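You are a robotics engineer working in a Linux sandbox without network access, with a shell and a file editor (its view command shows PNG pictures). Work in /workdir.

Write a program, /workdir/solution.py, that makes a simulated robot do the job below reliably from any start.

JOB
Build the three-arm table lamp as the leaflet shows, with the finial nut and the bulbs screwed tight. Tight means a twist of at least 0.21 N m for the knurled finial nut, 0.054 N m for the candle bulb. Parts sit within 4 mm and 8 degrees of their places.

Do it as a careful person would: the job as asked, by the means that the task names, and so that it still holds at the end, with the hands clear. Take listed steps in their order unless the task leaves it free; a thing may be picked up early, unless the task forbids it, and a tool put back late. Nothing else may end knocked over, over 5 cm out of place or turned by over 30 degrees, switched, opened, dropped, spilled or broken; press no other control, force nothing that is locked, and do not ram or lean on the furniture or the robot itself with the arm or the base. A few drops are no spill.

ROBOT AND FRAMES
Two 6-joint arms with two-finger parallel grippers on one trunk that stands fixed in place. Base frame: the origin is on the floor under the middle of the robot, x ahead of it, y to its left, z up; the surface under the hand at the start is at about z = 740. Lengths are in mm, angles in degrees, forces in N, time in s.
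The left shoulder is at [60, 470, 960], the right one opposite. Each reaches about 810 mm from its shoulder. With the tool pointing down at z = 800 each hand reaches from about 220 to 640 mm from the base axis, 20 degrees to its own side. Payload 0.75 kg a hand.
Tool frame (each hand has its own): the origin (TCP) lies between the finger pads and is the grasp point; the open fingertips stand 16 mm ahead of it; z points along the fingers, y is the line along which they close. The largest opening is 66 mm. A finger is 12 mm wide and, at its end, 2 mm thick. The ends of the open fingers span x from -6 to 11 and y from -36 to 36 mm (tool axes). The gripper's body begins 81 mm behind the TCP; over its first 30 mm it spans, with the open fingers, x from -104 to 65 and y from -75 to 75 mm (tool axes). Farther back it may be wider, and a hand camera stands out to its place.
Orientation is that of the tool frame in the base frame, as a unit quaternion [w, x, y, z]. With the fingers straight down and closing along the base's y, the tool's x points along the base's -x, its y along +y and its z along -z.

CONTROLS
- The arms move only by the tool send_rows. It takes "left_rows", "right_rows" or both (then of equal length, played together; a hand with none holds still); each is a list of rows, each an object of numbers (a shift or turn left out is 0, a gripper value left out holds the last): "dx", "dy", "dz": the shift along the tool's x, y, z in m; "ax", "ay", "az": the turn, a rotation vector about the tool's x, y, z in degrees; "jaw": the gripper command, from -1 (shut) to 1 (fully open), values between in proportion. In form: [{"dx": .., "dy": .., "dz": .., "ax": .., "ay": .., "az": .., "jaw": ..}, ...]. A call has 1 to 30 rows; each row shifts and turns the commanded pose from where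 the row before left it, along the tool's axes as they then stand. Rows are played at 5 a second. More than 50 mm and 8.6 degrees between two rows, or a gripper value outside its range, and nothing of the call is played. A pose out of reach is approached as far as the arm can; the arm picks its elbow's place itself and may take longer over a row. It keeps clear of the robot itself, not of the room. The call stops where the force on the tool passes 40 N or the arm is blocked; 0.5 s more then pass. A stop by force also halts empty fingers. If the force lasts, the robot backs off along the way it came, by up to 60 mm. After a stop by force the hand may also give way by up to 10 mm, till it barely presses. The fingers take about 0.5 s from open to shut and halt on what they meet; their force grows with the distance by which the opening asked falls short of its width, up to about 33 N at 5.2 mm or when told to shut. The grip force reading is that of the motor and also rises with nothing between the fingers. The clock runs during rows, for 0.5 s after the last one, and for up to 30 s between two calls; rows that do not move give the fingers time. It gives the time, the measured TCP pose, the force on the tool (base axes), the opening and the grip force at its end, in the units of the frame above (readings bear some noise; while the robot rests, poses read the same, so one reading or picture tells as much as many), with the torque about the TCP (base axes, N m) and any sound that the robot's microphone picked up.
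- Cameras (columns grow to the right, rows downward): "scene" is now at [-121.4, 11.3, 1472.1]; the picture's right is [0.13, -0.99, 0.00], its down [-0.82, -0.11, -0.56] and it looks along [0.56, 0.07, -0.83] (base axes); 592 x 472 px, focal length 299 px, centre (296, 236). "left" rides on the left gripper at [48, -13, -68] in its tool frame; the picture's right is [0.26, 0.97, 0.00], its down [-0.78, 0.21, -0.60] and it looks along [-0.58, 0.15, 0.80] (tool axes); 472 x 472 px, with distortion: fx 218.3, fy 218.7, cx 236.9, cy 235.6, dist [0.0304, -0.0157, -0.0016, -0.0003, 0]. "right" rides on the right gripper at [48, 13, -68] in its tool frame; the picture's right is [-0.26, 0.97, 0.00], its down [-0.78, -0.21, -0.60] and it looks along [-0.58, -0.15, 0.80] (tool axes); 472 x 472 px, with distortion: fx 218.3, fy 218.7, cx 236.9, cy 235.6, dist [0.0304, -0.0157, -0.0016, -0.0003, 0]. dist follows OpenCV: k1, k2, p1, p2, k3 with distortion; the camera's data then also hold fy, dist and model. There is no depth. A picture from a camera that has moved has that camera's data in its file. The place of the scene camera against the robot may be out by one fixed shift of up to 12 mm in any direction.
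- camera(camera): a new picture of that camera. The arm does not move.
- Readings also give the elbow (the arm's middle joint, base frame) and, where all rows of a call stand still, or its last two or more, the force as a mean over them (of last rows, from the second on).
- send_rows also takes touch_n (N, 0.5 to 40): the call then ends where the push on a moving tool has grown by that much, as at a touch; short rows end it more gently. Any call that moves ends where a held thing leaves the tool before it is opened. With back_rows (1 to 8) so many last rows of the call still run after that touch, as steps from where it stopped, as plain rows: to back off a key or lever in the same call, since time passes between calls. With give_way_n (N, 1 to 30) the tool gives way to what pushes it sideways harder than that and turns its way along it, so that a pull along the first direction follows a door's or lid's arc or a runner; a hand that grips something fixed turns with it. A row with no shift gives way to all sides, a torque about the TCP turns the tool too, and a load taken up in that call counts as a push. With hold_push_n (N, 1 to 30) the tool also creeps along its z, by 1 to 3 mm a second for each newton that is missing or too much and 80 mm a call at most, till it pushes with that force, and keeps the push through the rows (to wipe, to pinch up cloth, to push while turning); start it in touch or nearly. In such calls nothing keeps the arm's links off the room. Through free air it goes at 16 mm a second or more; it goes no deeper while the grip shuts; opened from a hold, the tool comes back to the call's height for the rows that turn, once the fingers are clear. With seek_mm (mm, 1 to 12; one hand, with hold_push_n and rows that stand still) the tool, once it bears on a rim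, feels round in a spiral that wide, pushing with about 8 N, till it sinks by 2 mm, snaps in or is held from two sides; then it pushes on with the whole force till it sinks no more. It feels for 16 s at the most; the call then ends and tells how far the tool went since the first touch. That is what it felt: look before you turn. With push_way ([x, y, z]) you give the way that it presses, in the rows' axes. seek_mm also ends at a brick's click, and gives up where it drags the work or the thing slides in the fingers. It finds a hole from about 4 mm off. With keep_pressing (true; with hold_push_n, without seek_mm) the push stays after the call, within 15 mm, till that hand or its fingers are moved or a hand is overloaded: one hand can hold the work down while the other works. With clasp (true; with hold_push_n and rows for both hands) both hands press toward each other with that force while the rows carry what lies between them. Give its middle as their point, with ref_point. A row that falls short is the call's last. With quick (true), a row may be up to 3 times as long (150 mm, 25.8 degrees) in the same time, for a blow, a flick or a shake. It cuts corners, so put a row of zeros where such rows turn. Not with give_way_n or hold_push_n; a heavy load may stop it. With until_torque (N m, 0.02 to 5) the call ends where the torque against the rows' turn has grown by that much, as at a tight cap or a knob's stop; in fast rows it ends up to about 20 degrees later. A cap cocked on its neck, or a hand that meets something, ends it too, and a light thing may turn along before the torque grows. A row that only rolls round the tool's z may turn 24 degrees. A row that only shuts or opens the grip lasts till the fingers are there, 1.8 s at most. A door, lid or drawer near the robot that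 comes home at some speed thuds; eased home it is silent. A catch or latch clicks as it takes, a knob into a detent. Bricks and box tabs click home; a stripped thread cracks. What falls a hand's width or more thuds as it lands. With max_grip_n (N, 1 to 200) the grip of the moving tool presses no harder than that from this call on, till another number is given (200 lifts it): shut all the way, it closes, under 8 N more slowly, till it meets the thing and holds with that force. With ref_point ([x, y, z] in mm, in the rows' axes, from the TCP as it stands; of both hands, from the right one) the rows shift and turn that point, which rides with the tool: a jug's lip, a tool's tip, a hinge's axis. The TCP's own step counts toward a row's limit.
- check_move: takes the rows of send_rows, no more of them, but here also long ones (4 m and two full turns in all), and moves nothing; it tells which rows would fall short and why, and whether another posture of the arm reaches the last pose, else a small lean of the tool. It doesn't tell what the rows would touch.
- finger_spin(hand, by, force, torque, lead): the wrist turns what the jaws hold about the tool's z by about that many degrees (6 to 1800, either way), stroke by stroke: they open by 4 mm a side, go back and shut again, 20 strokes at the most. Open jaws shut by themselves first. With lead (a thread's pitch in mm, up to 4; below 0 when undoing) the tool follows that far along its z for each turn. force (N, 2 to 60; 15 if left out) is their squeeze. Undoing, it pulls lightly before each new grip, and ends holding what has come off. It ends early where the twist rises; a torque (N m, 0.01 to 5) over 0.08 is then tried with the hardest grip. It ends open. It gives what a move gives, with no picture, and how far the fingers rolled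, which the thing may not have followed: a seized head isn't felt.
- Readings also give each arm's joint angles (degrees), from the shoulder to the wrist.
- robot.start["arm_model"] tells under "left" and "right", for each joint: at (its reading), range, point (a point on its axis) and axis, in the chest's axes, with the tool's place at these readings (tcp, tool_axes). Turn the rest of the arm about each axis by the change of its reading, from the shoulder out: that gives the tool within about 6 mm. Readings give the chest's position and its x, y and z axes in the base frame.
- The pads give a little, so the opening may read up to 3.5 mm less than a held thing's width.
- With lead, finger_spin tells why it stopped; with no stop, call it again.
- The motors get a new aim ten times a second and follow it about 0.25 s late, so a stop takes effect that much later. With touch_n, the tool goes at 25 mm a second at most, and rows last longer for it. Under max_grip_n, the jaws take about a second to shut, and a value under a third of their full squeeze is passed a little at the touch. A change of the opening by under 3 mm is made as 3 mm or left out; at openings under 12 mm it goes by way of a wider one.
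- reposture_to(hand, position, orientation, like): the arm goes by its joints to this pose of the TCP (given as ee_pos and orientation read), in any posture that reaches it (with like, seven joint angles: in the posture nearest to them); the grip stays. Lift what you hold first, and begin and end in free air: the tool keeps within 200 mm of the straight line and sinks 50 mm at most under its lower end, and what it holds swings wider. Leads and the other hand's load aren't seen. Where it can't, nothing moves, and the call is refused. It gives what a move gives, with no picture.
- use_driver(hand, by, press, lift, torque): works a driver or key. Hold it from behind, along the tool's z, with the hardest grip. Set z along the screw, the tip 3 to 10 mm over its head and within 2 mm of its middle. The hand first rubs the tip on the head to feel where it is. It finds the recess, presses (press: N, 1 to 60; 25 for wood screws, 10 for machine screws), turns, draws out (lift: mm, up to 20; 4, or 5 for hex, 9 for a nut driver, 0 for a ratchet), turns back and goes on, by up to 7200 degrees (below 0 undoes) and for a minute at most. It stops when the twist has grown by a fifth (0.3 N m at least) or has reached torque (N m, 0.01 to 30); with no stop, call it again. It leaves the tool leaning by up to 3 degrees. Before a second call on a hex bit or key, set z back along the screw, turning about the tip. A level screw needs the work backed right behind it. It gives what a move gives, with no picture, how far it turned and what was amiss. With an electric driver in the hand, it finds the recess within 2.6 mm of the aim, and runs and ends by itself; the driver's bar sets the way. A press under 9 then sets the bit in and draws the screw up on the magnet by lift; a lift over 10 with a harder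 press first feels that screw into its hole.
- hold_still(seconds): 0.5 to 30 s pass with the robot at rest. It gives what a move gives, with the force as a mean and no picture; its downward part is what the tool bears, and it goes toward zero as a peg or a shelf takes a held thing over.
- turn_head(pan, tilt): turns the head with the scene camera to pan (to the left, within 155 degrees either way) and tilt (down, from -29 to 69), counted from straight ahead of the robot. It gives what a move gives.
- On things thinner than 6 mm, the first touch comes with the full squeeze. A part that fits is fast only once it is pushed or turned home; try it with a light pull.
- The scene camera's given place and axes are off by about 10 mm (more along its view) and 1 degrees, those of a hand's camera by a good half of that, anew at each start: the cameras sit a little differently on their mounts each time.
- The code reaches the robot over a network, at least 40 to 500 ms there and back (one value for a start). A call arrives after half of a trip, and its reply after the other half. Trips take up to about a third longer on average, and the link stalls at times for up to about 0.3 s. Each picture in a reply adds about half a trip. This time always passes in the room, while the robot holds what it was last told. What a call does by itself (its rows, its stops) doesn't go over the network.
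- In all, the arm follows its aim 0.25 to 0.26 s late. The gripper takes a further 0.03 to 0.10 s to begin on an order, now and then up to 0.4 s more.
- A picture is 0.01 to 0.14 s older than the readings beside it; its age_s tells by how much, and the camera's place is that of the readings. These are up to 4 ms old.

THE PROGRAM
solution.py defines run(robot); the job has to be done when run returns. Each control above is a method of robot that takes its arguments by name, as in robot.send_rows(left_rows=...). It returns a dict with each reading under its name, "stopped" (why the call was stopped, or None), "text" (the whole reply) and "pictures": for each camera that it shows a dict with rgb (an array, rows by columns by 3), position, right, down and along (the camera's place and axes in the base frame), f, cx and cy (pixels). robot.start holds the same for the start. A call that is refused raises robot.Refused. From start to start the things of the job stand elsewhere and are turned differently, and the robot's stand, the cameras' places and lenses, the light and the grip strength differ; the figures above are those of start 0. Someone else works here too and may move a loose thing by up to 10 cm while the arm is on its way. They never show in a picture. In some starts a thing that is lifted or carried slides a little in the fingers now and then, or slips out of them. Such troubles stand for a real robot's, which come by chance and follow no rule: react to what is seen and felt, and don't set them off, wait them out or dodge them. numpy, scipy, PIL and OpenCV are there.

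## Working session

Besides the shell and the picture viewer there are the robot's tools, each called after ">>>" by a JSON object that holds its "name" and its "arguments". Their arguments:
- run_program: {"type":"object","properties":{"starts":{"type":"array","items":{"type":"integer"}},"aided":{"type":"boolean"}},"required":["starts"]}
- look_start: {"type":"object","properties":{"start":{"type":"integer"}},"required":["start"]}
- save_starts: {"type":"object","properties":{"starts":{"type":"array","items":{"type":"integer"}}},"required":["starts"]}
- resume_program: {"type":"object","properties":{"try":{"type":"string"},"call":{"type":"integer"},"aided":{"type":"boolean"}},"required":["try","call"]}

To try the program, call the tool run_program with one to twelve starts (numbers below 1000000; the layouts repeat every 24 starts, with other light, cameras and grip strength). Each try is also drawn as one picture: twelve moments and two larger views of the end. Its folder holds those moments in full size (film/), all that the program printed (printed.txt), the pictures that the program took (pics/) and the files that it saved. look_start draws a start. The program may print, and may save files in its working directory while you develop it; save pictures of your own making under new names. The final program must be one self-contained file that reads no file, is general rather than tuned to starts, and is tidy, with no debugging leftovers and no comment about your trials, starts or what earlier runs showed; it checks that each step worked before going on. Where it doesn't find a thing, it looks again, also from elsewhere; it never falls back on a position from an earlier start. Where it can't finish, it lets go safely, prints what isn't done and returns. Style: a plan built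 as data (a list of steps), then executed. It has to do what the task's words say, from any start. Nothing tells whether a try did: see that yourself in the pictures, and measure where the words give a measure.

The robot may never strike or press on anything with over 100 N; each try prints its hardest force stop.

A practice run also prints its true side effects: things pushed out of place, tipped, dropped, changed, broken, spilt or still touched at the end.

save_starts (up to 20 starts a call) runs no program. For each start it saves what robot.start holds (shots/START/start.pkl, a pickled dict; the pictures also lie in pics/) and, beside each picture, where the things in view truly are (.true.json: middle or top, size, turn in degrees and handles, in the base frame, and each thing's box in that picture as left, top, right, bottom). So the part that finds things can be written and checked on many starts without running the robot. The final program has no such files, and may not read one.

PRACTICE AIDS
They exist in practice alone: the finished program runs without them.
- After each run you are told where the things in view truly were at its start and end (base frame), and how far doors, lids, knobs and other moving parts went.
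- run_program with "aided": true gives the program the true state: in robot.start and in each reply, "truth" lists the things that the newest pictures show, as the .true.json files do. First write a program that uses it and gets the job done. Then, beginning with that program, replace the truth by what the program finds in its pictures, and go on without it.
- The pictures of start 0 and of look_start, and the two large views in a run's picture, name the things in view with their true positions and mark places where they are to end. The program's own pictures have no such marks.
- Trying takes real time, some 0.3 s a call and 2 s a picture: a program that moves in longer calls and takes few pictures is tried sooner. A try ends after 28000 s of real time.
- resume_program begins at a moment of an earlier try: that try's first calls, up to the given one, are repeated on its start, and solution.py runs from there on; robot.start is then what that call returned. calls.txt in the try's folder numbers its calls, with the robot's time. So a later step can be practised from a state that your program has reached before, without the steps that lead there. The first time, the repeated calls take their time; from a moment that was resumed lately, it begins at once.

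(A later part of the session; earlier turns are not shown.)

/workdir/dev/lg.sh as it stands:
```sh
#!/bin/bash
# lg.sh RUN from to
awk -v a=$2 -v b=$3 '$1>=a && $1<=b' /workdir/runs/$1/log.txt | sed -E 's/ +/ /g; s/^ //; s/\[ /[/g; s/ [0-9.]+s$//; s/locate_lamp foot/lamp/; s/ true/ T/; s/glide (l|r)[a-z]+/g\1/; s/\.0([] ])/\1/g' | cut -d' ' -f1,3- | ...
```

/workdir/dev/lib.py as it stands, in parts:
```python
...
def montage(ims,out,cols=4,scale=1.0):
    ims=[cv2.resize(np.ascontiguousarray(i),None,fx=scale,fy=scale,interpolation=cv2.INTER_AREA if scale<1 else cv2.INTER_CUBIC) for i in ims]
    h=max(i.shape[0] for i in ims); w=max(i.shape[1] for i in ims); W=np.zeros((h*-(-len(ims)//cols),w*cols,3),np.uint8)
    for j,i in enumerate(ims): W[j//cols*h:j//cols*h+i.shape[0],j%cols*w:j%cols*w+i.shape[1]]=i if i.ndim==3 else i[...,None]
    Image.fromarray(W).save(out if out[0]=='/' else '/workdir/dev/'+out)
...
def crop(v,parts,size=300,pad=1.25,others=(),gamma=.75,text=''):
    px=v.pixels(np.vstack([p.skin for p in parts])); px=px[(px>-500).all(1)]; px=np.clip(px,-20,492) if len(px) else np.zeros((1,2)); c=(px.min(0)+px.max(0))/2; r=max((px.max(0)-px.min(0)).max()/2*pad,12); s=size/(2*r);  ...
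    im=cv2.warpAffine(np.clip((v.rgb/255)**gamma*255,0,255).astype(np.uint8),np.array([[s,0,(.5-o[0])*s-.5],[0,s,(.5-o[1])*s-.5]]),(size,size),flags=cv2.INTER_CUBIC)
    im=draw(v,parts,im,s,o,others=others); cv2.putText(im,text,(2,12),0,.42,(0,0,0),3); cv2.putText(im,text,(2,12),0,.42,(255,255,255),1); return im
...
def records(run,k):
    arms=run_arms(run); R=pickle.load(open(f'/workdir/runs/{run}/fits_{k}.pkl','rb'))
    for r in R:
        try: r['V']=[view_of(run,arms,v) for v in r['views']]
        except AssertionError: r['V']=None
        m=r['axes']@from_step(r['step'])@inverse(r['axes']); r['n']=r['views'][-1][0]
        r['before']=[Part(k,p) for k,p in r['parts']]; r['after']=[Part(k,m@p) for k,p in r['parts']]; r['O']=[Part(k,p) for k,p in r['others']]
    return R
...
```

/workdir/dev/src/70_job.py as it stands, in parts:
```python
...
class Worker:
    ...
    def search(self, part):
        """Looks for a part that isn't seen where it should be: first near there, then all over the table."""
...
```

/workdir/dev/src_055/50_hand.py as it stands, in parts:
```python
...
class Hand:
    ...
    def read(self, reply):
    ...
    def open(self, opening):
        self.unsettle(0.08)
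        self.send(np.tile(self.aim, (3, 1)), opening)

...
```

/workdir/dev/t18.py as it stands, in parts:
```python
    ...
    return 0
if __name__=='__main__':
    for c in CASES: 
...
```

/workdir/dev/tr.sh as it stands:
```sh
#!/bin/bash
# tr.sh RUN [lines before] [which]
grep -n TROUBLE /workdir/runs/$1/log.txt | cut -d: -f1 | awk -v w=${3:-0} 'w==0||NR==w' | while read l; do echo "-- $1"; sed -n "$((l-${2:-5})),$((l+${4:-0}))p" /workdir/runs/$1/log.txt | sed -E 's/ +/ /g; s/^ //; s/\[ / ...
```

```bash
cd /workdir/dev; ./lg.sh 056_start43 1040 1066 | cut -c1-150; cat v2.py; ls ../runs/056_start43 | head -80 | tr '\n' ' '
```

```text
1040 shut right F [3.3 4.7 0.3] w 31.6 13.8
1041 twirl right -1 q6 -83 z 955 twist -0.00 F [-2 -1.9 0.8] w 31.6 miss [-0 0.2 0.2]
1042 twirl right -1 q6 -35 z 954.6 twist -0.03 F [-1.8 -2.1 0.1] w 31.6 miss [-0.3 0.1 0.1]
1043 twirl right -1 q6 11 z 954.2 twist 0.01 F [-2.9 -4.4 -0.2] w 31.6 miss [-0.5 0.3 -0.2]
1044 twirl right -1 q6 57 z 953.8 twist -0.02 F [3.8 4.3 -0.8] w 31.6 miss [-0.6 0.6 -0.6]
1045 twirl right -1 q6 103 z 953.9 twist 0.06 F [1.3 1.4 0.3] w 31.6 miss [-0.4 0.9 -0.5]
1046 twirl right -1 q6 149 z 953.6 twist 0.25 F [2.4 3.6 0.3] w 31.4 miss [-3.4 1.8 -0.8]
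1049 gr [282.8 -221.5 1004.7] miss [-0.2 0.1 -1.1] 0.2 F [4.3 3.8 1.6] w 65.5
1050 lamp [1.3 -1.2 0.5 -0.2 -0.5 1.4] sup 0.34/0.34 n724 T [366 -135 829] tilt 0 err [-2.4 2.1 0.8]
1050 locate_lamp arm [-0.3 0.3 0.9 -0 -0.1 -4.9] sup 0.49/0.49 n234 T [322 -181 883] tilt 0 relerr [1 0 2.4]
1050 follow_thread bulb [0.1 0 -0.3 0 0 0] sup 0.57/0.57 n51
1050 STEP 25 mount shade 1 cpu 160
1050 plan shade loose [603 328.5 767.1] -> [461.8 -150.2 893.2] left lean 75 camera up cost 4 [66 66]
1051 swing right 1 [299.3 -467.1 1078.8] [-1 -22 109 1 94 -1] miss [-0.5 -0.2 -3.4]
1052 swing left 1 [596.6 336.4 842.5] [11 44 63 9 67 -70] miss [-1.4 -8.1 0.4]
1053 locate shade [-0.5 0.5 0.2 0.2 0.1 0.2] sup 0.60/0.60 n225 T [470 255 783] tilt 0 relerr [135.3 71.5 -15.8]
1054 gl [598.2 340.4 810] miss [-1.1 -1 1.2] 0.4 F [0.3 0 1.6] w 66.0
1055 locate shade [-0.2 0.4 0.4 0 0 -0] sup 0.56/0.52 n453 T [470 255 783] tilt 0 relerr [135.1 71.9 -15.6]
1056 gl [599.7 338.8 789.2] miss [-0.3 -1.1 0.1] 0.2 F [1.2 0.1 2.5] w 66.0
1057 locate shade [-0.1 -0.1 0.2 -0 0.1 -0] sup 0.53/0.47 n679 T [470 255 783] tilt 0 relerr [135 71.8 -15.9]
1058 gl [599.6 339.1 778.2] miss [-0.8 0.4 -0.8] 0.2 F [-7.8 1.7 1.6] w 66.0
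1059 shut left F [-3 0.6 3.7] w 55.7 22.5
1060 note_load shade [0.1 -0.1 0 -0 0.2 -0.2] sup 0.47/0.47 n226 T [470 255 783] tilt 0 relerr [135.5 71.5 -15.9]
1060 kept shade 0.85 304
1061 gl [599.8 339.7 822.4] miss [-0.6 0.7 -1.1] 0.3 F [0.2 -0.1 -5.2] w 45.0
1062 kept shade 0.05 304
1062 examine shade [8.4 -0.5 7.1 0.8 20.1 -0.4] sup 0.20/0.20 n286 T [470 255 783] tilt 0 relerr [132.8 81.5 16.1]
1062 examine shade [0.1 0 -0.2 -0 -1.5 -0.2] sup 0.02/0.02 n207 T [470 255 783] tilt 0 relerr [134.3 72.7 28.6]
1062 note_load shade [0 0 -0 0 0 0] sup 0.02/0.02 n202 T [470 255 783] tilt 0 relerr [134.3 72.7 28.6]
1062 kept shade 0.00 7
1062 plan shade held [601.4 330.2 813] -> [461.8 -150.2 893.2] left lean 77 camera up cost 3 [0 66]
1064 swing left 3 [418.5 -183.9 1081.5] [54 48 40 65 27 116] miss [2.1 0.5 -0.3]
1065 kept shade 0.00 7
1065 examine shade [-0.3 -0.1 0.1 -0.1 -0.6 -0.2] sup 0.00/0.00 n7 T [470 255 783] tilt 0 relerr [-47.1 -450 286.1]
1065 examine shade [7.5 -0.2 5.6 0.1 14.7 0.3] sup 0.09/0.09 n235 T [470 255 783] tilt 0 relerr [-45.3 -460.1 293]
1065 note_load shade [0.2 0 0.3 -0 -0.9 -0] sup 0.09/0.09 n233 T [470 255 783] tilt 0 relerr [-45.3 -460.3 293]
1065 kept shade 0.91 74
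1065 lamp [1.1 -0.4 2.4 -0.2 -0.1 -0.1] sup 0.51/0.51 n599 T [366 -135 829] tilt 0 err [-1.5 1.7 2.2]
1065 locate_lamp arm [0.5 -0.6 0.1 0 -0.1 0.2] sup 0.46/0.46 n219 T [430 -147 883] tilt 0 relerr [-0 0.1 1.3]
1066 gl [459 -132.9 1051.8] miss [-1.2 -0.4 -0.1] 0.4 F [-1.9 1.8 0.5] w 45.0
# v2.py RUN:n ...  : full views with the believed lines of the last fit made in them
import sys
from lib import *
ims=[]
for a in sys.argv[1:]:
    run,n=a.split(':'); n=int(n); run=glob.glob(f'/workdir/runs/{run.replace("_","_start")}')[0].split('/')[-1]
    steps=[int(l.split()[3]) for l in open(f'/workdir/runs/{run}/log.txt') if ' STEP ' in l and int(l.split()[0])<n]
    arms=run_arms(run); d=pickle.load(open(f'/workdir/runs/{run}/views/{n}.pkl','rb')); v=view_of(run,arms,d[1])
    im=np.clip((v.rgb/255)**.8*255,0,255).astype(np.uint8); t=''
    for r in pickle.load(open(f'/workdir/runs/{run}/fits_{steps[-1]}.pkl','rb')):
        if r['views'][-1][0]==n:
            m=r['axes']@from_step(r['step'])@inverse(r['axes']); L=sight(v,[(SHAPES[k],m@p) for k,p in r['parts']],[(SHAPES[k],p) for k,p in r['others']])
            for p in v.pixels(L.points).round().astype(int): im[p[1],p[0]]=(255,0,0)
            t+=f" {r['parts'][0][0]} {r['support']:.2f}"
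    cv2.putText(im,a+t,(4,16),0,.5,(255,255,0),1); ims.append(im)
montage(ims,'a.png',cols=min(len(ims),3))
calls.txt crops_1.jpg crops_10.jpg crops_11.jpg crops_12.jpg crops_13.jpg crops_14.jpg crops_15.jpg crops_16.jpg crops_17.jpg crops_18.jpg crops_19.jpg crops_2.jpg crops_20.jpg crops_21.jpg crops_22.jpg crops_23.jpg crops_24.jpg crops_25.jpg crops_3.jpg crops_4.jpg crops_5.jpg crops_6.jpg crops_7.jpg crops_8.jpg film film.png fits_0.pkl fits_1.pkl fits_10.pkl fits_11.pkl fits_12.pkl fits_13.pkl fits_14.pkl fits_15.pkl fits_16.pkl fits_17.pkl fits_18.pkl fits_19.pkl fits_2.pkl fits_20.pkl fits_21.pkl fits_22.pkl fits_23.pkl fits_24.pkl fits_25.pkl fits_3.pkl fits_4.pkl fits_5.pkl fits_6.pkl fits_7.pkl fits_8.pkl fits_9.pkl log.txt moves.pkl pics printed.txt solution.py state_1.pkl state_10.pkl state_11.pkl state_12.pkl state_13.pkl state_14.pkl state_15.pkl state_16.pkl state_17.pkl state_18.pkl state_19.pkl state_2.pkl state_20.pkl state_21.pkl state_22.pkl state_23.pkl state_24.pkl state_25.pkl state_3.pkl state_4.pkl state_5.pkl state_6.pkl 
```

View /workdir/runs/056_start43/crops_25.jpg

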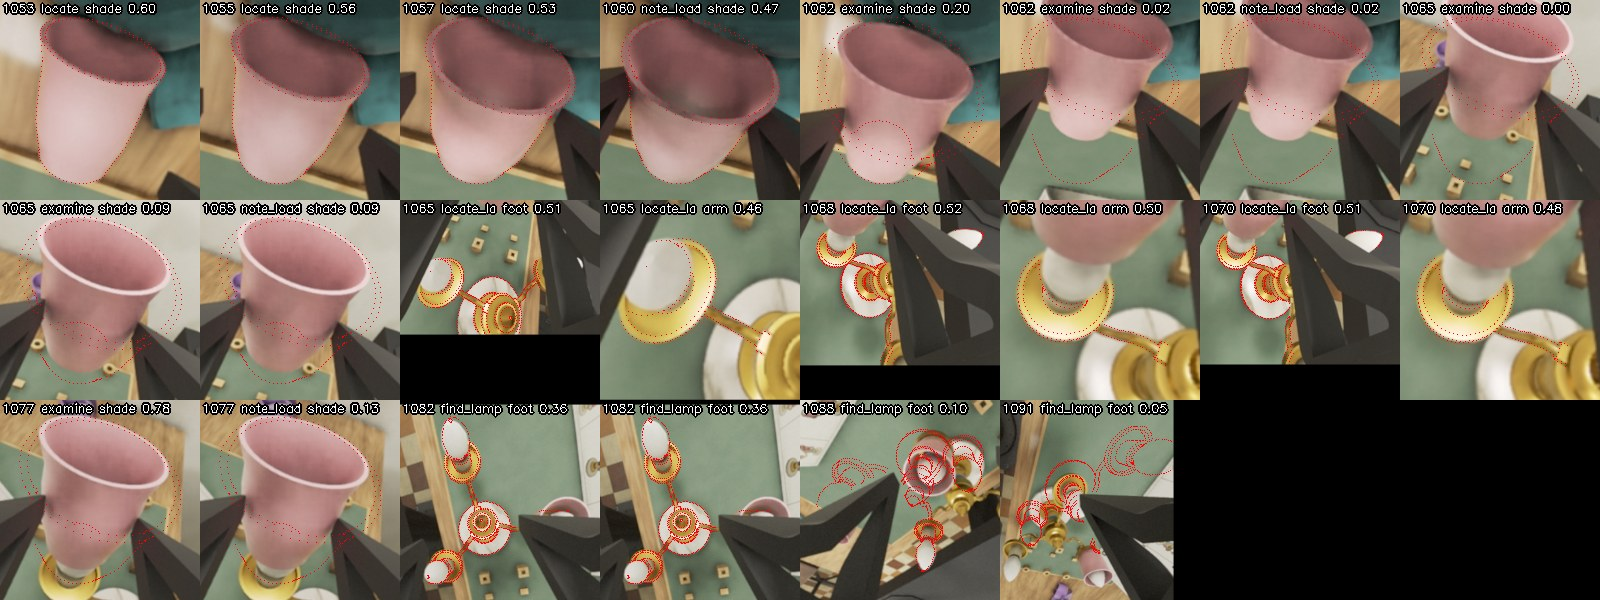

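```bash
cd /workdir/dev; ./lg.sh 056_start42 878 921 | cut -c1-150
```

```text
878 twirl left -1 q6 110 z 955.5 twist 0.17 F [-3.8 5.7 -0.2] w 31.7 miss [0.1 1.3 -0.3]
881 gl [238.2 87.2 1005.3] miss [-1.3 0.8 -2.7] 0.5 F [2.9 -7.2 1.6] w 65.5
882 lamp [0.8 1.8 1.4 -1 0.5 0.2] sup 0.49/0.49 n1084 T [335 29 829] tilt 0 err [4.7 0.5 1.3]
882 locate_lamp arm [-0.5 1.8 0.4 0 0.5 -1] sup 0.54/0.54 n272 T [276 54 883] tilt 0 relerr [-2.2 -2.6 0.4]
882 follow_thread bulb [0.4 -0.1 0.1 0 0 -0] sup 0.71/0.71 n66
882 STEP 23 mount bulb 3 cpu 119
882 plan bulb loose [412.1 -263.6 765.5] -> [353.9 -69.9 919.2] right lean 98 camera up cost 9 [49.5 49.5]
883 swing left 1 [306.6 469 1083.8] [-1 -22 108 1 94 0] miss [0.1 -1.4 0.6]
884 swing right 1 [401.3 -231 841] [45 26 100 -24 61 36] miss [-1.8 8.7 4]
885 locate bulb [-0.3 0.6 -0.5 -0.6 1.2 0.3] sup 0.74/0.74 n96
886 gr [408.2 -248.9 803.8] miss [-1 0.3 -0.8] 0.4 F [-0.8 -0.5 1.9] w 49.4
887 locate bulb [0.1 -0.1 -0.7 0 0.1 -0.2] sup 0.75/0.75 n189
888 gr [411.8 -254.8 785.5] miss [-0.5 0.6 0.1] 0.1 F [0.3 0.4 2.2] w 49.4
889 locate bulb [0.3 -0 -1 0.2 -0.6 0.3] sup 0.73/0.69 n284
890 gr [414.2 -257.5 775.8] miss [0.4 1.2 0.1] 0.2 F [0.9 0.2 2.9] w 49.4
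891 shut right F [1.1 1.2 10.2] w 31.2 13.4
892 note_load bulb [-0.3 0.4 0.3 -0 -0.3 0.2] sup 0.15/0.15 n84
892 kept bulb 0.65 34
893 gr [417.7 -260.3 821.7] miss [0.9 0.7 -0.3] 0.1 F [0.5 0.3 -4.6] w 31.2
894 kept bulb 0.84 34
894 plan bulb held [414.6 -265 811.2] -> [353.9 -69.9 919.2] right lean 98 camera up cost 4 [0 49.5]
895 swing right 3 [335.7 -57.5 1007.8] [33 39 86 90 100 54] miss [-2.1 -1.4 -1.7]
896 kept bulb 0.55 34
896 examine bulb [0.9 0.1 -0.9 0.2 -13.1 -0.5] sup 0.41/0.55 n32
896 lamp [0.4 -0.1 0.8 0.2 0.2 1.1] sup 0.55/0.55 n351 T [335 29 829] tilt 0 err [3.4 0.6 1.2]
896 locate_lamp arm [-0.2 -0.4 0.4 0 0.3 0.3] sup 0.56/0.56 n247 T [347 -34 883] tilt 0 relerr [-2.5 -1 1]
897 gr [359.4 -77.3 981.7] miss [-1 0.9 2.2] 0.3 F [-4.7 -2.1 2.1] w 31.2
898 gr [361.1 -77.7 964.5] miss [0.8 0.5 -0] 0.4 F [-5.1 -2.9 2.3] w 31.2
899 kept bulb 0.54 34
899 examine bulb [1.3 0.8 0 0 14.2 0.8] sup 0.46/0.58 n34
899 note_load bulb [0 0 0 0 0.6 0] sup 0.11/0.11 n80
899 kept bulb 0.50 31
899 lamp [0.2 0 1.6 -0.1 0.1 -0.4] sup 0.40/0.47 n828 T [335 29 829] tilt 0 err [4 0.3 1.5]
899 locate_lamp arm [0 -0.2 0.5 0 0.1 0.2] sup 0.52/0.52 n430 T [347 -34 883] tilt 0 relerr [-2.5 -1.3 0.9]
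900 gr [359.6 -80.5 959.3] miss [-1.1 -0.8 0.8] 0.6 F [5.5 3.2 -2.4] w 31.2
901 kept bulb 0.87 31
901 lamp [-0.4 0.2 1.4 -0.1 0 -0.2] sup 0.34/0.36 n1007 T [335 29 829] tilt 0 err [3.9 0.5 1.2]
901 locate_lamp arm [0.2 0.1 0.4 0 -0 0.1] sup 0.48/0.45 n380 T [347 -34 883] tilt 0 relerr [-2.4 -1.4 0.9]
902 gr [360.7 -80 956.9] miss [0.2 -0.4 0.3] 0.2 F [-0.2 -1.1 2.6] w 31.2
903 gr [360.7 -79.1 953.5] miss [0.2 0.5 -0.3] 0.2 F [-5.4 -3.8 1.4] w 31.2
904 gr [360.7 -79.2 952.2] miss [0.3 0.4 1.3] 0.4 F [0.8 0.1 4] w 31.2
905 gr [360.7 -79.4 952.1] miss [0.3 0.2 4] 0.6 F [0.2 0.1 4.9] w 31.2
905 PECK bulb [0 0] [0.5 0.5 -1.1] False
906 gr [360.2 -79.8 969] miss [0.5 -0.2 2.7] 0.5 F [4.7 1.8 -3.1] w 31.2
907 gr [359.2 -79.1 957.4] miss [-0.5 0.5 -0.9] 0.1 F [0 -1.2 2.1] w 31.2
908 gr [359.6 -80.2 953.2] miss [-0.1 -0.6 -1.3] 0.2 F [-0.1 0 2] w 31.2
909 gr [359.7 -79.7 952] miss [0 -0.1 0.3] 0.3 F [-6.5 -2.1 1.8] w 31.2
910 gr [360.1 -79.4 951.9] miss [0.4 0.2 3] 0.2 F [-5.4 -4.6 6] w 31.2
910 PECK bulb [-0.8 0] [-0.4 0.3 -1.3] False
911 gr [361.8 -81.3 965.3] miss [0.3 -0.7 -0.9] 0.1 F [1.8 0.9 -4.7] w 31.2
912 gr [361.8 -80.5 958.5] miss [0.3 0.1 0.2] 0.1 F [0 -0.8 1.2] w 31.2
913 gr [361.6 -80.3 955.8] miss [0.1 0.3 0.1] 0.2 F [-0.1 0 2.2] w 31.2
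914 gr [361.4 -80.7 952.4] miss [-0.1 -0.1 -0.5] 0.2 F [-1 -0.8 1.4] w 31.2
915 gr [361.6 -80.6 952.1] miss [0.1 0 2] 0.2 F [-1 -2.2 5.4] w 31.2
916 gr [361.9 -80.3 952] miss [0.5 0.3 4.7] 0.5 F [-1.7 -1.6 6.1] w 31.2
916 PECK bulb [1 -1] [1.3 -0.5 -1.2] False
917 gr [359.1 -78.6 965.2] miss [0.2 -0.2 -1.1] 0.2 F [5.2 2.9 -2.8] w 31.2
918 kept bulb 0.87 31
918 lamp [-0.1 0 1.5 0 0.1 0.1] sup 0.38/0.41 n1014 T [335 29 829] tilt 0 err [3.6 0.5 1.5]
918 locate_lamp arm [0.1 0 0.5 0 0 0.1] sup 0.53/0.52 n434 T [347 -34 883] tilt 0 relerr [-2.3 -1.3 1]
919 gr [358.4 -78.5 958.3] miss [-0.6 0 -0.1] 0.1 F [0.5 0.6 0.9] w 31.2
920 kept bulb 0.86 31
920 lamp [-0.2 0.2 1.3 0 -0 -0.1] sup 0.35/0.37 n1038 T [335 29 829] tilt 0 err [3.9 0.6 1.3]
920 locate_lamp arm [0.1 0.1 0.5 0 0 0.1] sup 0.49/0.46 n404 T [347 -34 883] tilt 0 relerr [-2.3 -1.3 0.9]
921 gr [359.4 -78.2 956.3] miss [0.3 0.3 0.9] 0.2 F [-5.1 -2.4 1.3] w 31.2
```

View /workdir/runs/056_start42/crops_23.jpg

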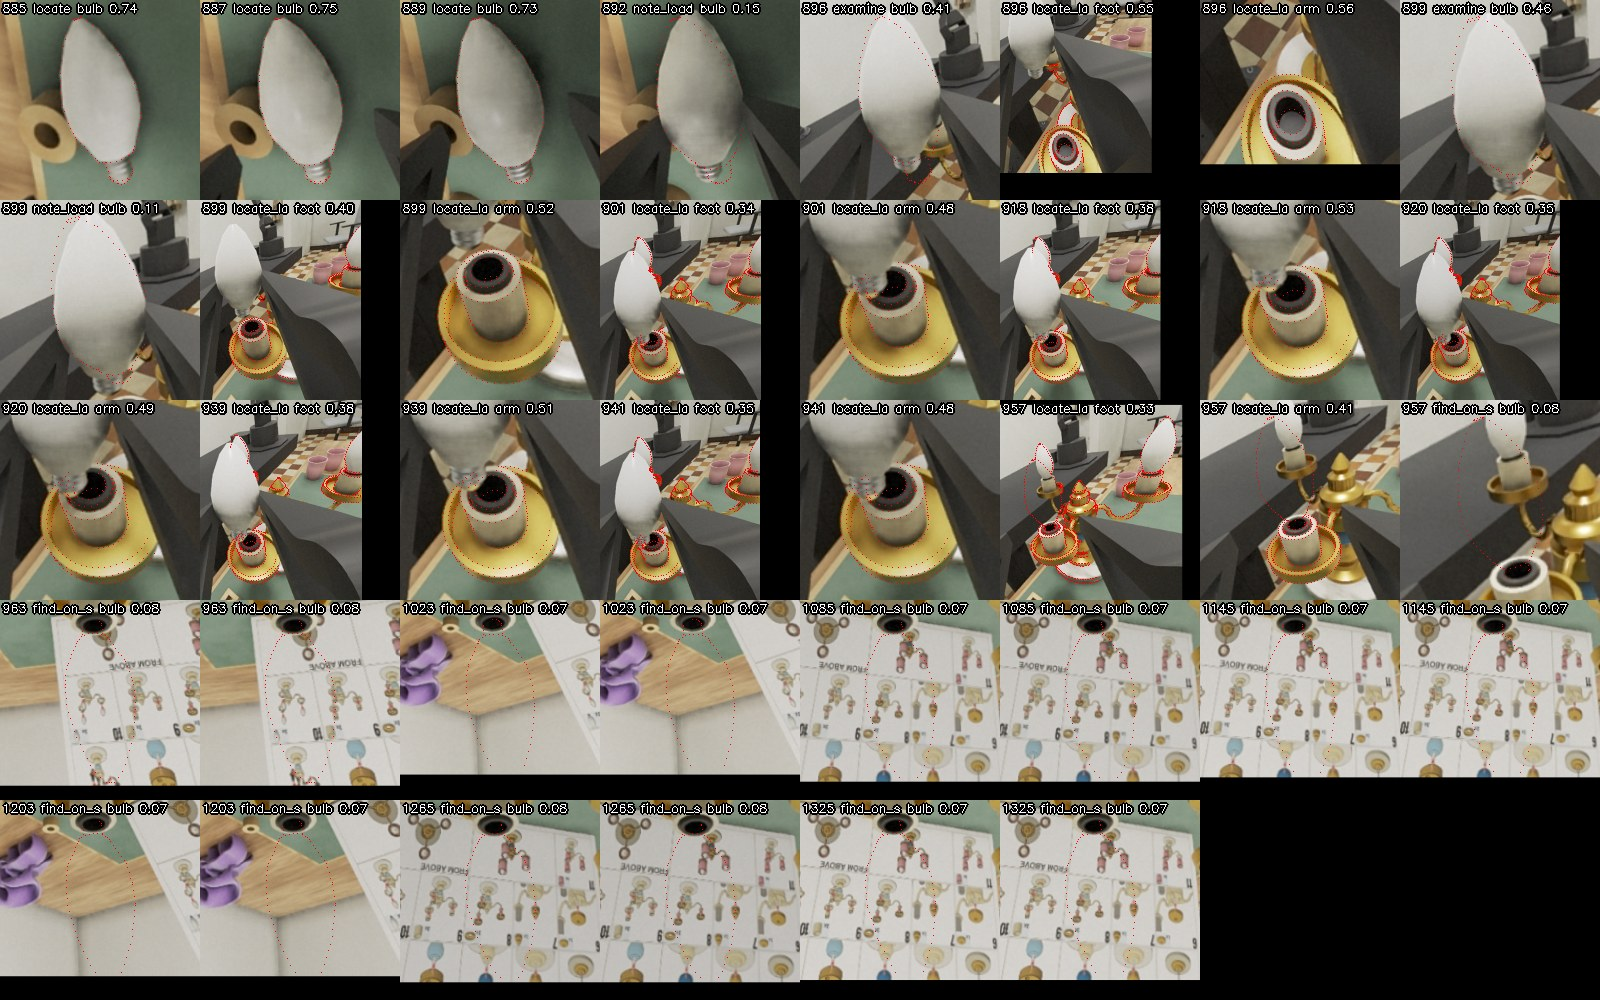

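```bash
cd /workdir/dev; cat > t24.py <<'E'
import re,glob,collections,numpy as np
S=collections.defaultdict(list); W=collections.defaultdict(list)
for r in sorted(glob.glob('/workdir/runs/05[036]_*')):
    L=open(r+'/log.txt').read().split('\n'); tag=r.split('/')[-1].replace('_start','_')
    for i,l in enumerate(L):
        w=l.split()
        if len(w)>4 and w[2]=='note_load':
            s=float(re.search(r'sup ([0-9.]+)',l)[1]); n=int(re.search(r' n(\d+)',l)[1]); first=' shut ' in L[i-1]
            S[w[3],first].append((s,n,f'{tag}:{w[0]}'))
            if first:
                w0=float(L[i-1].split(' w ')[1].split()[0]); ws=[]
                for m in L[i+1:]:
                    if ' glide ' in m:
                        x=float(m.split(' w ')[1]); 
                        if x>w0+4: break
                        ws.append(x)
                    if 'TROUBLE' in m: break
                if ws: W[w[3]].append((round(min(ws)-w0,1),w0,f'{tag}:{w[0]}'))
for k in sorted(S):
    a=sorted(S[k]); print(k,len(a),np.round(np.percentile([x[0] for x in a],[5,25,50,90]),2),[x for x in a[:9] if x[0]<.27])
for k in W: print(k,np.round(np.percentile([x[1] for x in W[k]],[0,5,50,95,100]),1),sorted(W[k])[:5])
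E
python3 t24.py
```

```text
Traceback (most recent call last):
  File "/workdir/dev/t24.py", line 8, in <module>
    s=float(re.search(r'sup ([0-9.]+)',l)[1]); n=int(re.search(r' n(\d+)',l)[1]); first=' shut ' in L[i-1]
                                                     ~~~~~~~~~~~~~~~~~~~~~~~^^^
TypeError: 'NoneType' object is not subscriptable
```

```bash
cd /workdir/dev; sed -i "s/n=int(re.search(r' n(\\\\d+)',l)\[1\])/n=int((re.search(r' n(\\\\d+)',l) or [0,0])[1])/" t24.py; python3 t24.py
```

```text
('arm', False) 41 [0.   0.3  0.37 0.49] [(0.0, 5, '056_34:372'), (0.0, 6, '053_22:290'), (0.0, 7, '053_12:306'), (0.0, 8, '053_12:335'), (0.01, 0, '050_31:379'), (0.01, 11, '053_22:320'), (0.15, 21, '053_12:292'), (0.15, 26, '053_12:322'), (0.18, 22, '056_34:331')]
('arm', True) 84 [0.09 0.31 0.38 0.55] [(0.03, 20, '053_12:290'), (0.06, 25, '053_12:320'), (0.08, 0, '050_31:364'), (0.09, 0, '050_31:392'), (0.09, 34, '053_22:274'), (0.1, 33, '053_22:304'), (0.1, 43, '056_34:356'), (0.12, 34, '053_28:304'), (0.14, 35, '053_18:395')]
('bead', False) 39 [0.1  0.15 0.19 0.43] [(0.08, 75, '053_15:162'), (0.1, 75, '053_15:214'), (0.1, 77, '053_15:212'), (0.11, 76, '053_15:164'), (0.11, 76, '053_15:179'), (0.11, 77, '053_15:196'), (0.11, 77, '053_15:198'), (0.11, 77, '053_15:229'), (0.12, 77, '053_15:181')]
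('bead', True) 31 [0.18 0.27 0.31 0.46] [(0.17, 73, '053_18:128'), (0.18, 0, '050_31:98'), (0.19, 0, '050_27:98'), (0.23, 72, '053_18:148'), (0.26, 76, '056_37:100')]
('bulb', False) 45 [0.2  0.29 0.35 0.49] [(0.11, 80, '056_42:899'), (0.18, 0, '050_31:886'), (0.2, 0, '050_31:867'), (0.2, 65, '053_8:755'), (0.22, 62, '053_16:1031'), (0.25, 0, '050_25:831'), (0.25, 0, '050_31:776'), (0.25, 80, '053_8:747')]
('bulb', True) 80 [0.36 0.57 0.64 0.73] [(0.12, 81, '056_37:930'), (0.15, 84, '056_42:892'), (0.26, 0, '050_28:752')]
('cover', False) 3 [0.42 0.44 0.47 0.54] []
('cover', True) 57 [0.36 0.4  0.44 0.58] []
('hub', False) 3 [0.33 0.45 0.6  0.61] []
('hub', True) 33 [0.36 0.44 0.48 0.57] []
('nut', False) 5 [0.41 0.41 0.46 0.54] []
('nut', True) 61 [0.38 0.43 0.47 0.61] []
('pan', False) 24 [0.36 0.48 0.52 0.74] []
('pan', True) 83 [0.41 0.47 0.54 0.69] []
('shade', False) 20 [0.09 0.37 0.42 0.52] [(0.02, 202, '056_43:1062'), (0.09, 233, '056_43:1065'), (0.13, 224, '056_43:1077')]
('shade', True) 79 [0.32 0.42 0.49 0.57] [(0.23, 0, '050_24:974'), (0.24, 0, '050_26:947'), (0.25, 0, '050_26:1017')]
('sleeve', False) 6 [0.52 0.63 0.66 0.74] []
('sleeve', True) 88 [0.54 0.67 0.7  0.76] []
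('stem', False) 6 [0.12 0.12 0.14 0.24] [(0.12, 0, '050_31:78'), (0.12, 0, '050_31:84'), (0.14, 0, '050_31:63'), (0.14, 0, '050_31:80'), (0.14, 0, '050_31:82')]
('stem', True) 31 [0.27 0.3  0.36 0.49] [(0.24, 132, '053_18:94'), (0.26, 139, '056_32:58')]
stem [39.5 39.5 39.8 40.2 40.2] [(0.0, 39.5, '053_17:58'), (0.0, 39.5, '053_8:58'), (0.0, 39.5, '056_41:58'), (0.0, 39.6, '050_31:59'), (0.0, 39.6, '053_18:94')]
bead [39.4 39.4 39.8 40.1 40.3] [(-0.4, 40.0, '053_18:148'), (-0.3, 40.0, '053_15:122'), (0.0, 39.4, '053_11:94'), (0.0, 39.4, '056_33:92'), (0.0, 39.4, '056_34:94')]
cover [45.  45.1 45.4 45.8 45.9] [(-0.4, 45.8, '056_37:134'), (-0.3, 45.4, '053_15:468'), (-0.3, 45.4, '056_35:439'), (-0.2, 45.4, '050_28:124'), (-0.2, 45.6, '053_18:480')]
nut [26.3 26.4 26.7 27.  27.2] [(-9.8, 26.8, '053_18:509'), (-0.4, 27.0, '053_16:222'), (-0.3, 26.5, '053_8:398'), (-0.3, 26.9, '056_34:428'), (-0.3, 26.9, '056_35:467')]
hub [54.5 54.6 55.  55.1 55.3] [(-0.2, 55.1, '053_27:257'), (0.0, 54.5, '050_25:265'), (0.0, 54.5, '056_38:392'), (0.0, 54.7, '050_26:234'), (0.0, 54.7, '056_32:236')]
arm [10.8 10.9 11.  11.2 11.2] [(-0.3, 11.2, '050_31:392'), (-0.3, 11.2, '056_33:279'), (-0.3, 11.2, '056_34:326'), (-0.2, 11.2, '056_43:283'), (-0.1, 11.2, '053_18:368')]
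pan [55.8 55.9 56.4 56.9 57.2] [(-0.6, 56.3, '056_35:660'), (-0.6, 56.3, '056_36:508'), (-0.6, 56.5, '056_37:550'), (-0.6, 56.6, '053_17:660'), (-0.4, 56.9, '056_37:580')]
sleeve [27.1 27.2 27.4 27.7 27.8] [(-0.4, 27.4, '053_16:265'), (-0.3, 27.4, '050_31:709'), (-0.3, 27.5, '056_34:674'), (-0.3, 27.5, '056_36:595'), (-0.3, 27.8, '053_15:794')]
bulb [31.1 31.2 31.5 31.7 31.7] [(-0.4, 31.4, '050_25:826'), (-0.4, 31.7, '053_12:1072'), (-0.3, 31.5, '056_42:711'), (-0.3, 31.7, '050_31:952'), (-0.2, 31.4, '056_37:930')]
shade [52.8 52.9 54.4 55.7 55.8] [(-10.7, 55.7, '056_43:1060'), (-0.9, 54.7, '056_37:1015'), (-0.8, 54.4, '053_16:1198'), (-0.8, 55.1, '056_32:997'), (-0.6, 53.5, '053_17:1110')]
```

```bash
cd /workdir/dev; cat > t25.py <<'E'
from lib import *
def rec(tag,who='note_load'):
    run,n=tag.split(':'); n=int(n); run=run.replace('_','_start')
    k=[int(l.split()[3]) for l in open(f'/workdir/runs/{run}/log.txt') if ' STEP ' in l and int(l.split()[0])<n][-1]
    return [r for r in records(run,k) if r['n']==n and r['who']==who][-1]
if __name__=='__main__':
    ims=[]
    for tag in sys.argv[1:]:
        r=rec(tag); ims.append(crop(r['V'][-1],r['after'],300,1.3,r['O'],text=f"{tag} {r['support']:.2f}"))
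    montage(ims,'a.png',cols=5)
E
python3 t25.py 056_37:930 056_42:892 053_15:162 053_15:214 053_18:128 053_18:148 056_37:100 053_18:94 056_32:58 053_12:290 053_12:320 056_34:356 053_8:755 053_16:1031 053_8:747
```

```text
(no output)
```

View /workdir/dev/a.png

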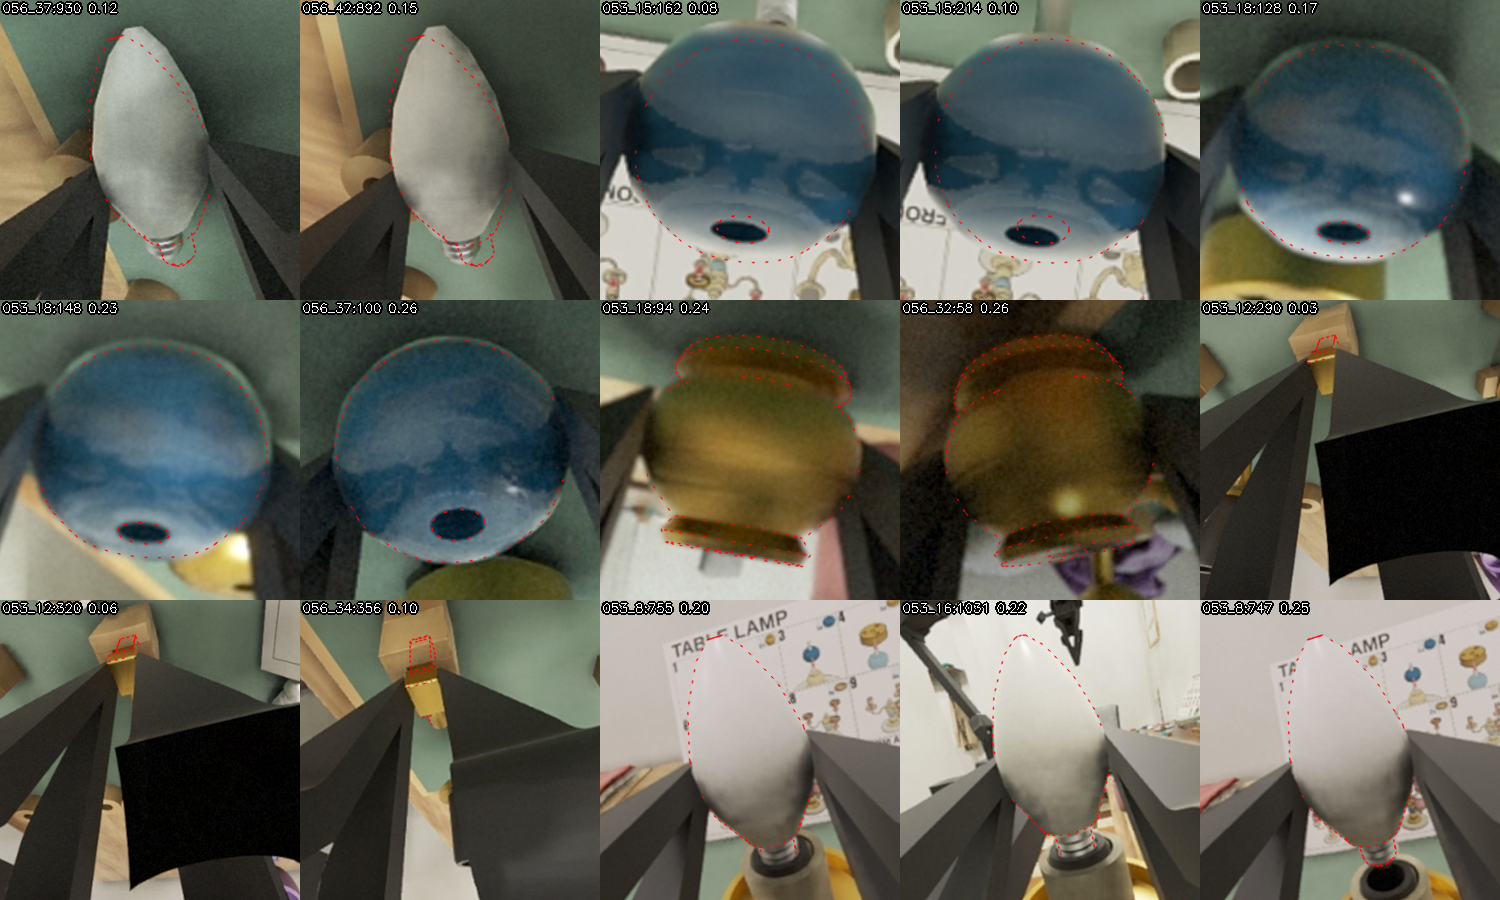

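```bash
cd /workdir/dev; ./tr.sh 056_start35 7 0 0; ./tr.sh 056_start36 7 0 0; for r in 35 36 34 40 43; do grep -E "SEARCH|FOUND" ../runs/056_start$r/log.txt | head -8| cut -c1-150; echo; done
```

```text
-- 056_start35
98 shut left F [-1.7 1.5 4.1] w 39.7 27.9
99 note_load bead [0.2 0.1 -0.4 -0 -0 -0] sup 0.42/0.42 n70 T [398 81 764] tilt 0 relerr [0.1 -1.9 1.5]
99 kept bead 0.81 76
100 gl [394.8 82.2 814.8] miss [0.2 -0.2 0.4] 0.1 F [0.6 -2.2 -3.3] w 39.7
101 kept bead 0.96 76
101 plan bead held [399.8 82.7 810.5] -> [525.2 2.1 820.2] left lean 30 camera up cost 2 [0 55.5]
102 STOPPED stopped in row 23 (left hand): the held thing left the tool; the commanded pose is now the measured one
102 TROUBLE the left hand was stopped: stopped in row 23 (left hand): the held thing left the tool; the commanded pose is now the measured o
-- 056_start35
157 shut left F [-3.2 6.7 2.2] w 45.8 27.9
158 note_load cover [0.3 -0 -0 -0 0 -0] sup 0.57/0.57 n82 T [383 8 756] tilt 0 relerr [-0.6 -0.7 0.7]
158 kept cover 0.91 137
159 gl [380.7 12.5 809.5] miss [-0.4 2.5 -3.1] 0.4 F [0.1 -0.9 -3.5] w 45.8
160 kept cover 0.90 137
160 plan cover held [384.9 12.3 798.8] -> [435 130 749] left lean 8 camera up cost 4 [0 63]
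161 STOPPED stopped in row 7 (left hand): the held thing left the tool; the commanded pose is now the measured one
161 TROUBLE the left hand was stopped: stopped in row 7 (left hand): the held thing left the tool; the commanded pose is now the measured on
-- 056_start35
1197 shut left F [-3.8 0.4 1.4] w 55 21.9
1198 note_load shade [0.1 -0.2 0.3 -0.3 -0.1 -0.1] sup 0.52/0.52 n193 T [648 320 783] tilt 0 relerr [-3.8 1.5 0.5]
1198 kept shade 0.89 258
1199 gl [645.4 328.1 849.1] miss [0.7 0 0.6] 0.3 F [6.4 -1.2 -4.1] w 55.0
1200 kept shade 0.99 258
1200 plan shade held [648.4 325.3 828.6] -> [429.5 38.3 890.1] left lean 15 camera up cost 1 [0 66]
1201 STOPPED stopped in row 7 (left hand): the held thing left the tool; the commanded pose is now the measured one
1201 TROUBLE the left hand was stopped: stopped in row 7 (left hand): the held thing left the tool; the commanded pose is now the measured o
-- 056_start36
539 shut left F [-4.4 4.2 3.3] w 56 32.6
540 note_load pan [0.4 -0.2 0.1 -0.2 -0 0] sup 0.50/0.50 n243 T [402 140 755] tilt 0 relerr [1.8 -2.4 -1]
540 kept pan 0.91 422
541 gl [402.8 139.7 811.5] miss [-0.1 0.2 -2.2] 0.2 F [0.5 0.4 -5] w 56.0
542 kept pan 1.00 422
542 plan pan held [401.8 137 797.7] -> [275.2 -17.8 887.2] left lean 1 camera down cost 0 [0 66]
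543 STOPPED stopped in row 25 (left hand): the held thing left the tool; the commanded pose is now the measured one
543 TROUBLE the left hand was stopped: stopped in row 25 (left hand): the held thing left the tool; the commanded pose is now the measured o
 102    224  SEARCH bead [431.8  69.9 860.5]
 112    248  FOUND bead [442.8  66.3 764.4] [-0.0  0.0  1.0] true [441.0  64.0 764.0] tilt 0 relerr [-0.5 -1.8  1.2]
 161    335  SEARCH cover [431.0 115.2 789.5]
 171    352  FOUND cover [416.0  64.4 755.8] [-0.0  0.0  1.0] true [414.0  62.0 756.0] tilt 0 relerr [-0.8 -0.6 -0.1]
1201   2618  SEARCH shade [575.8 207.4 915.2]
1211   2634  FOUND shade [512.1 254.5 775.3] [-0.8 -0.6  0.0] true [ 457.0 -132.0  927.0] tilt 0 relerr [  51.5  383.4 -151.3]

 543   1090  SEARCH pan [340.7  16.6 932.9]
 553   1112  FOUND pan [342.6  14.7 755.5] [-0.0  0.0  1.0] true [343.0  17.0 755.0] tilt 0 relerr [ 0.2 -1.5 -0.4]

 589   1237  SEARCH pan [394.1 289.1 754.8]
 600   1260  FOUND pan [472.2 324.1 754.6] [-0.0  0.0  1.0] true [471.0 323.0 755.0] tilt 0 relerr [-0.3 -0.8 -2.2]

 252    540  SEARCH foot [380.2 -56.5 829.1]
 262    558  FOUND foot [380.3 -56.3 829.3] [-0.0  0.0  1.0] true [381.0 -56.0 829.0] tilt 0 err [-0.7 -0.3  0.3]
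 262    558  SEARCH nut [344.4  59.8 765.3]
 274    591  FOUND nut [421.5  46.7 765.4] [0.0 0.0 1.0] 

  66    151  SEARCH foot [459.7 -76.2 829.0]
  78    183  FOUND foot [522.8 -88.8 829.3] [ 0.0 -0.0  1.0] true [525.0 -92.0 829.0] tilt 0 err [-2.2  3.2  0.3]
1079   2301  SEARCH foot [ 365.0 -132.5  830.9]
1091   2332  FOUND foot [ 370.5 -128.7  829.7] [ 0.0 -0.0  1.0] true [ 373.0 -131.0  829.0] tilt 0 err [-2.5  2.3  0.7]
1091   2332  SEARCH shade [ 470.5 -144.4  961.7]
1151   2465  SEARCH shade [ 470.5 -144.4  961.7]
1211   2594  SEARCH shade [ 470.5 -144.4  961.7]
1271   2721  SEARCH shade [ 470.5 -144.4  961.7]
```

```bash
cd /workdir/dev; ./tr.sh 056_start38 8 1 0;  ./tr.sh 056_start38 8 2 0; ./tr.sh 056_start38 8 5 0; grep -E "SEARCH|FOUND|FORC" ../runs/056_start3[38]/log.txt | cut -d: -f2| cut -c1-150; ./tr.sh 056_start43 6 1 0
```

```text
-- 056_start38
235 plan hub held [421.5 98.7 803.9] -> [386.1 -126.4 850.6] left lean 37 camera up cost 1 [0 66]
237 swing left 1 [336.7 -75.9 956.2] [69 32 70 -23 44 -146] miss [0 1.2 -5]
238 kept hub 0.90 204
238 lamp [1 -0.3 0 -0.1 0.2 0] sup 0.84/0.84 n57 T [387 -127 829] tilt 0 err [-0.1 0.1 0]
239 gl [377.2 -121.6 956.8] miss [-3.5 -0.5 -0.9] 0.8 F [-6 13.6 -4.2] w 55.3
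240 gl [380.6 -122.2 945.4] miss [-0.1 -1.1 2.7] 0.2 F [0.3 -2.4 0.5] w 55.3
241 kept hub 0.80 204
241 lamp [0.3 -1.2 0.2 0 -0 -0] sup 0.09/0.09 n439 T [387 -127 829] tilt 0 err [-0.5 -0.6 0.2]
241 TROUBLE the lamp isn't where it was
-- 056_start38
275 plan hub held [425.4 268.3 804.2] -> [386.2 -126.9 851.7] left lean 38 camera up cost 2 [0 66]
277 swing left 1 [342.4 -71.2 957.1] [58 32 70 20 45 141] miss [1.2 2.4 -5.4]
278 kept hub 0.91 205
278 lamp [0.7 0.2 -0.5 -0.1 0.2 0] sup 0.71/0.71 n96 T [387 -127 829] tilt 0 err [-0.3 0.2 -0.5]
279 gl [382.6 -118.6 958.8] miss [-3.3 -1.1 1.6] 0.6 F [-8.2 11.8 -4.2] w 54.7
280 gl [387.4 -118.3 941.7] miss [1.6 -0.9 -0.6] 0.2 F [-1 0.2 1.3] w 54.7
281 kept hub 0.93 205
281 lamp [-0.2 -0.5 -0.4 -0.1 0.2 0] sup 0.16/0.45 n376 T [387 -127 829] tilt 0 err [-0.4 -0.4 -0.4]
281 TROUBLE the lamp isn't where it was
-- 056_start38
352 swing right 1 [306.1 -471.3 1077.9] [-1 -21 108 0 93 -1] miss [1.7 -2 -4.4]
354 swing left 1 [335.8 -76.4 964.4] [69 32 69 -23 46 -147] miss [-0.3 0.9 1]
355 kept hub 0.96 218
355 lamp [0.7 0.5 -0 -0.1 0.2 0] sup 0.87/0.87 n46 T [387 -127 829] tilt 0 err [-0.3 0.3 -0]
356 gl [379.9 -121.8 959.7] miss [-0.2 -0.5 1.2] 0.4 F [-6 13.6 -3.6] w 55.1
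357 gl [380.9 -122 945.3] miss [0.9 -0.8 1.8] 0.4 F [0.7 -3 1.6] w 55.1
358 kept hub 0.91 218
358 lamp [0.8 -2.6 -0.6 -0.2 -0 -0] sup 0.10/0.10 n422 T [387 -127 829] tilt 0 err [0.1 -2.9 -0.6]
358 TROUBLE the lamp isn't where it was
1057   2342 FORCING an offset
 242    526  SEARCH foot [ 386.2 -126.4  829.0]
 254    557  FOUND foot [ 386.3 -126.9  829.7] [-0.0 -0.0  1.0] true [ 387.0 -127.0  829.0] tilt 0 err [-0.7  0.1  0.7]
 282    619  SEARCH foot [ 387.0 -126.7  829.0]
 293    647  FOUND foot [ 386.2 -127.1  830.0] [-0.0 -0.0  1.0] true [ 387.0 -127.0  829.0] tilt 0 err [-0.8 -0.1  1.0]
 300    669  SEARCH foot [ 387.0 -126.9  829.0]
 311    698  FOUND foot [ 386.4 -126.9  829.8] [-0.0 -0.0  1.0] true [ 387.0 -127.0  829.0] tilt 0 err [-0.6  0.1  0.8]
 339    756  SEARCH foot [ 387.1 -126.7  829.0]
 351    788  FOUND foot [ 386.2 -127.0  830.0] [-0.0 -0.0  1.0] true [ 387.0 -127.0  829.0] tilt 0 err [-0.8 -0.0  1.0]
 359    813  SEARCH foot [ 386.2 -127.0  829.0]
 371    845  FOUND foot [ 386.2 -126.8  829.8] [-0.0 -0.0  1.0] true [ 387.0 -127.0  829.0] tilt 0 err [-0.8  0.2  0.8]
1202   2828 FORCING an offset
-- 056_start43
62 kept stem 0.91 162
62 lamp [0.3 -0.1 0.1 -0 -0 -0] sup 0.04/0.04 n40 T [525 -92 829] tilt 0 err [-65 15.8 0.1]
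63 gr [455.9 -75.4 962.7] miss [-0.9 -0.2 0.4] 0.3 F [5.3 9.4 -2.2] w 40.2
64 gr [456.4 -75.2 947.7] miss [-0.5 0.1 0.4] 0.4 F [-0.6 -0.5 1.2] w 40.2
65 kept stem 0.93 162
65 lamp [0.2 -0.2 0.3 -0 -0 0] sup 0.09/0.10 n137 T [525 -92 829] tilt 0 err [-65.1 15.6 0.3]
65 TROUBLE the lamp isn't where it was
```

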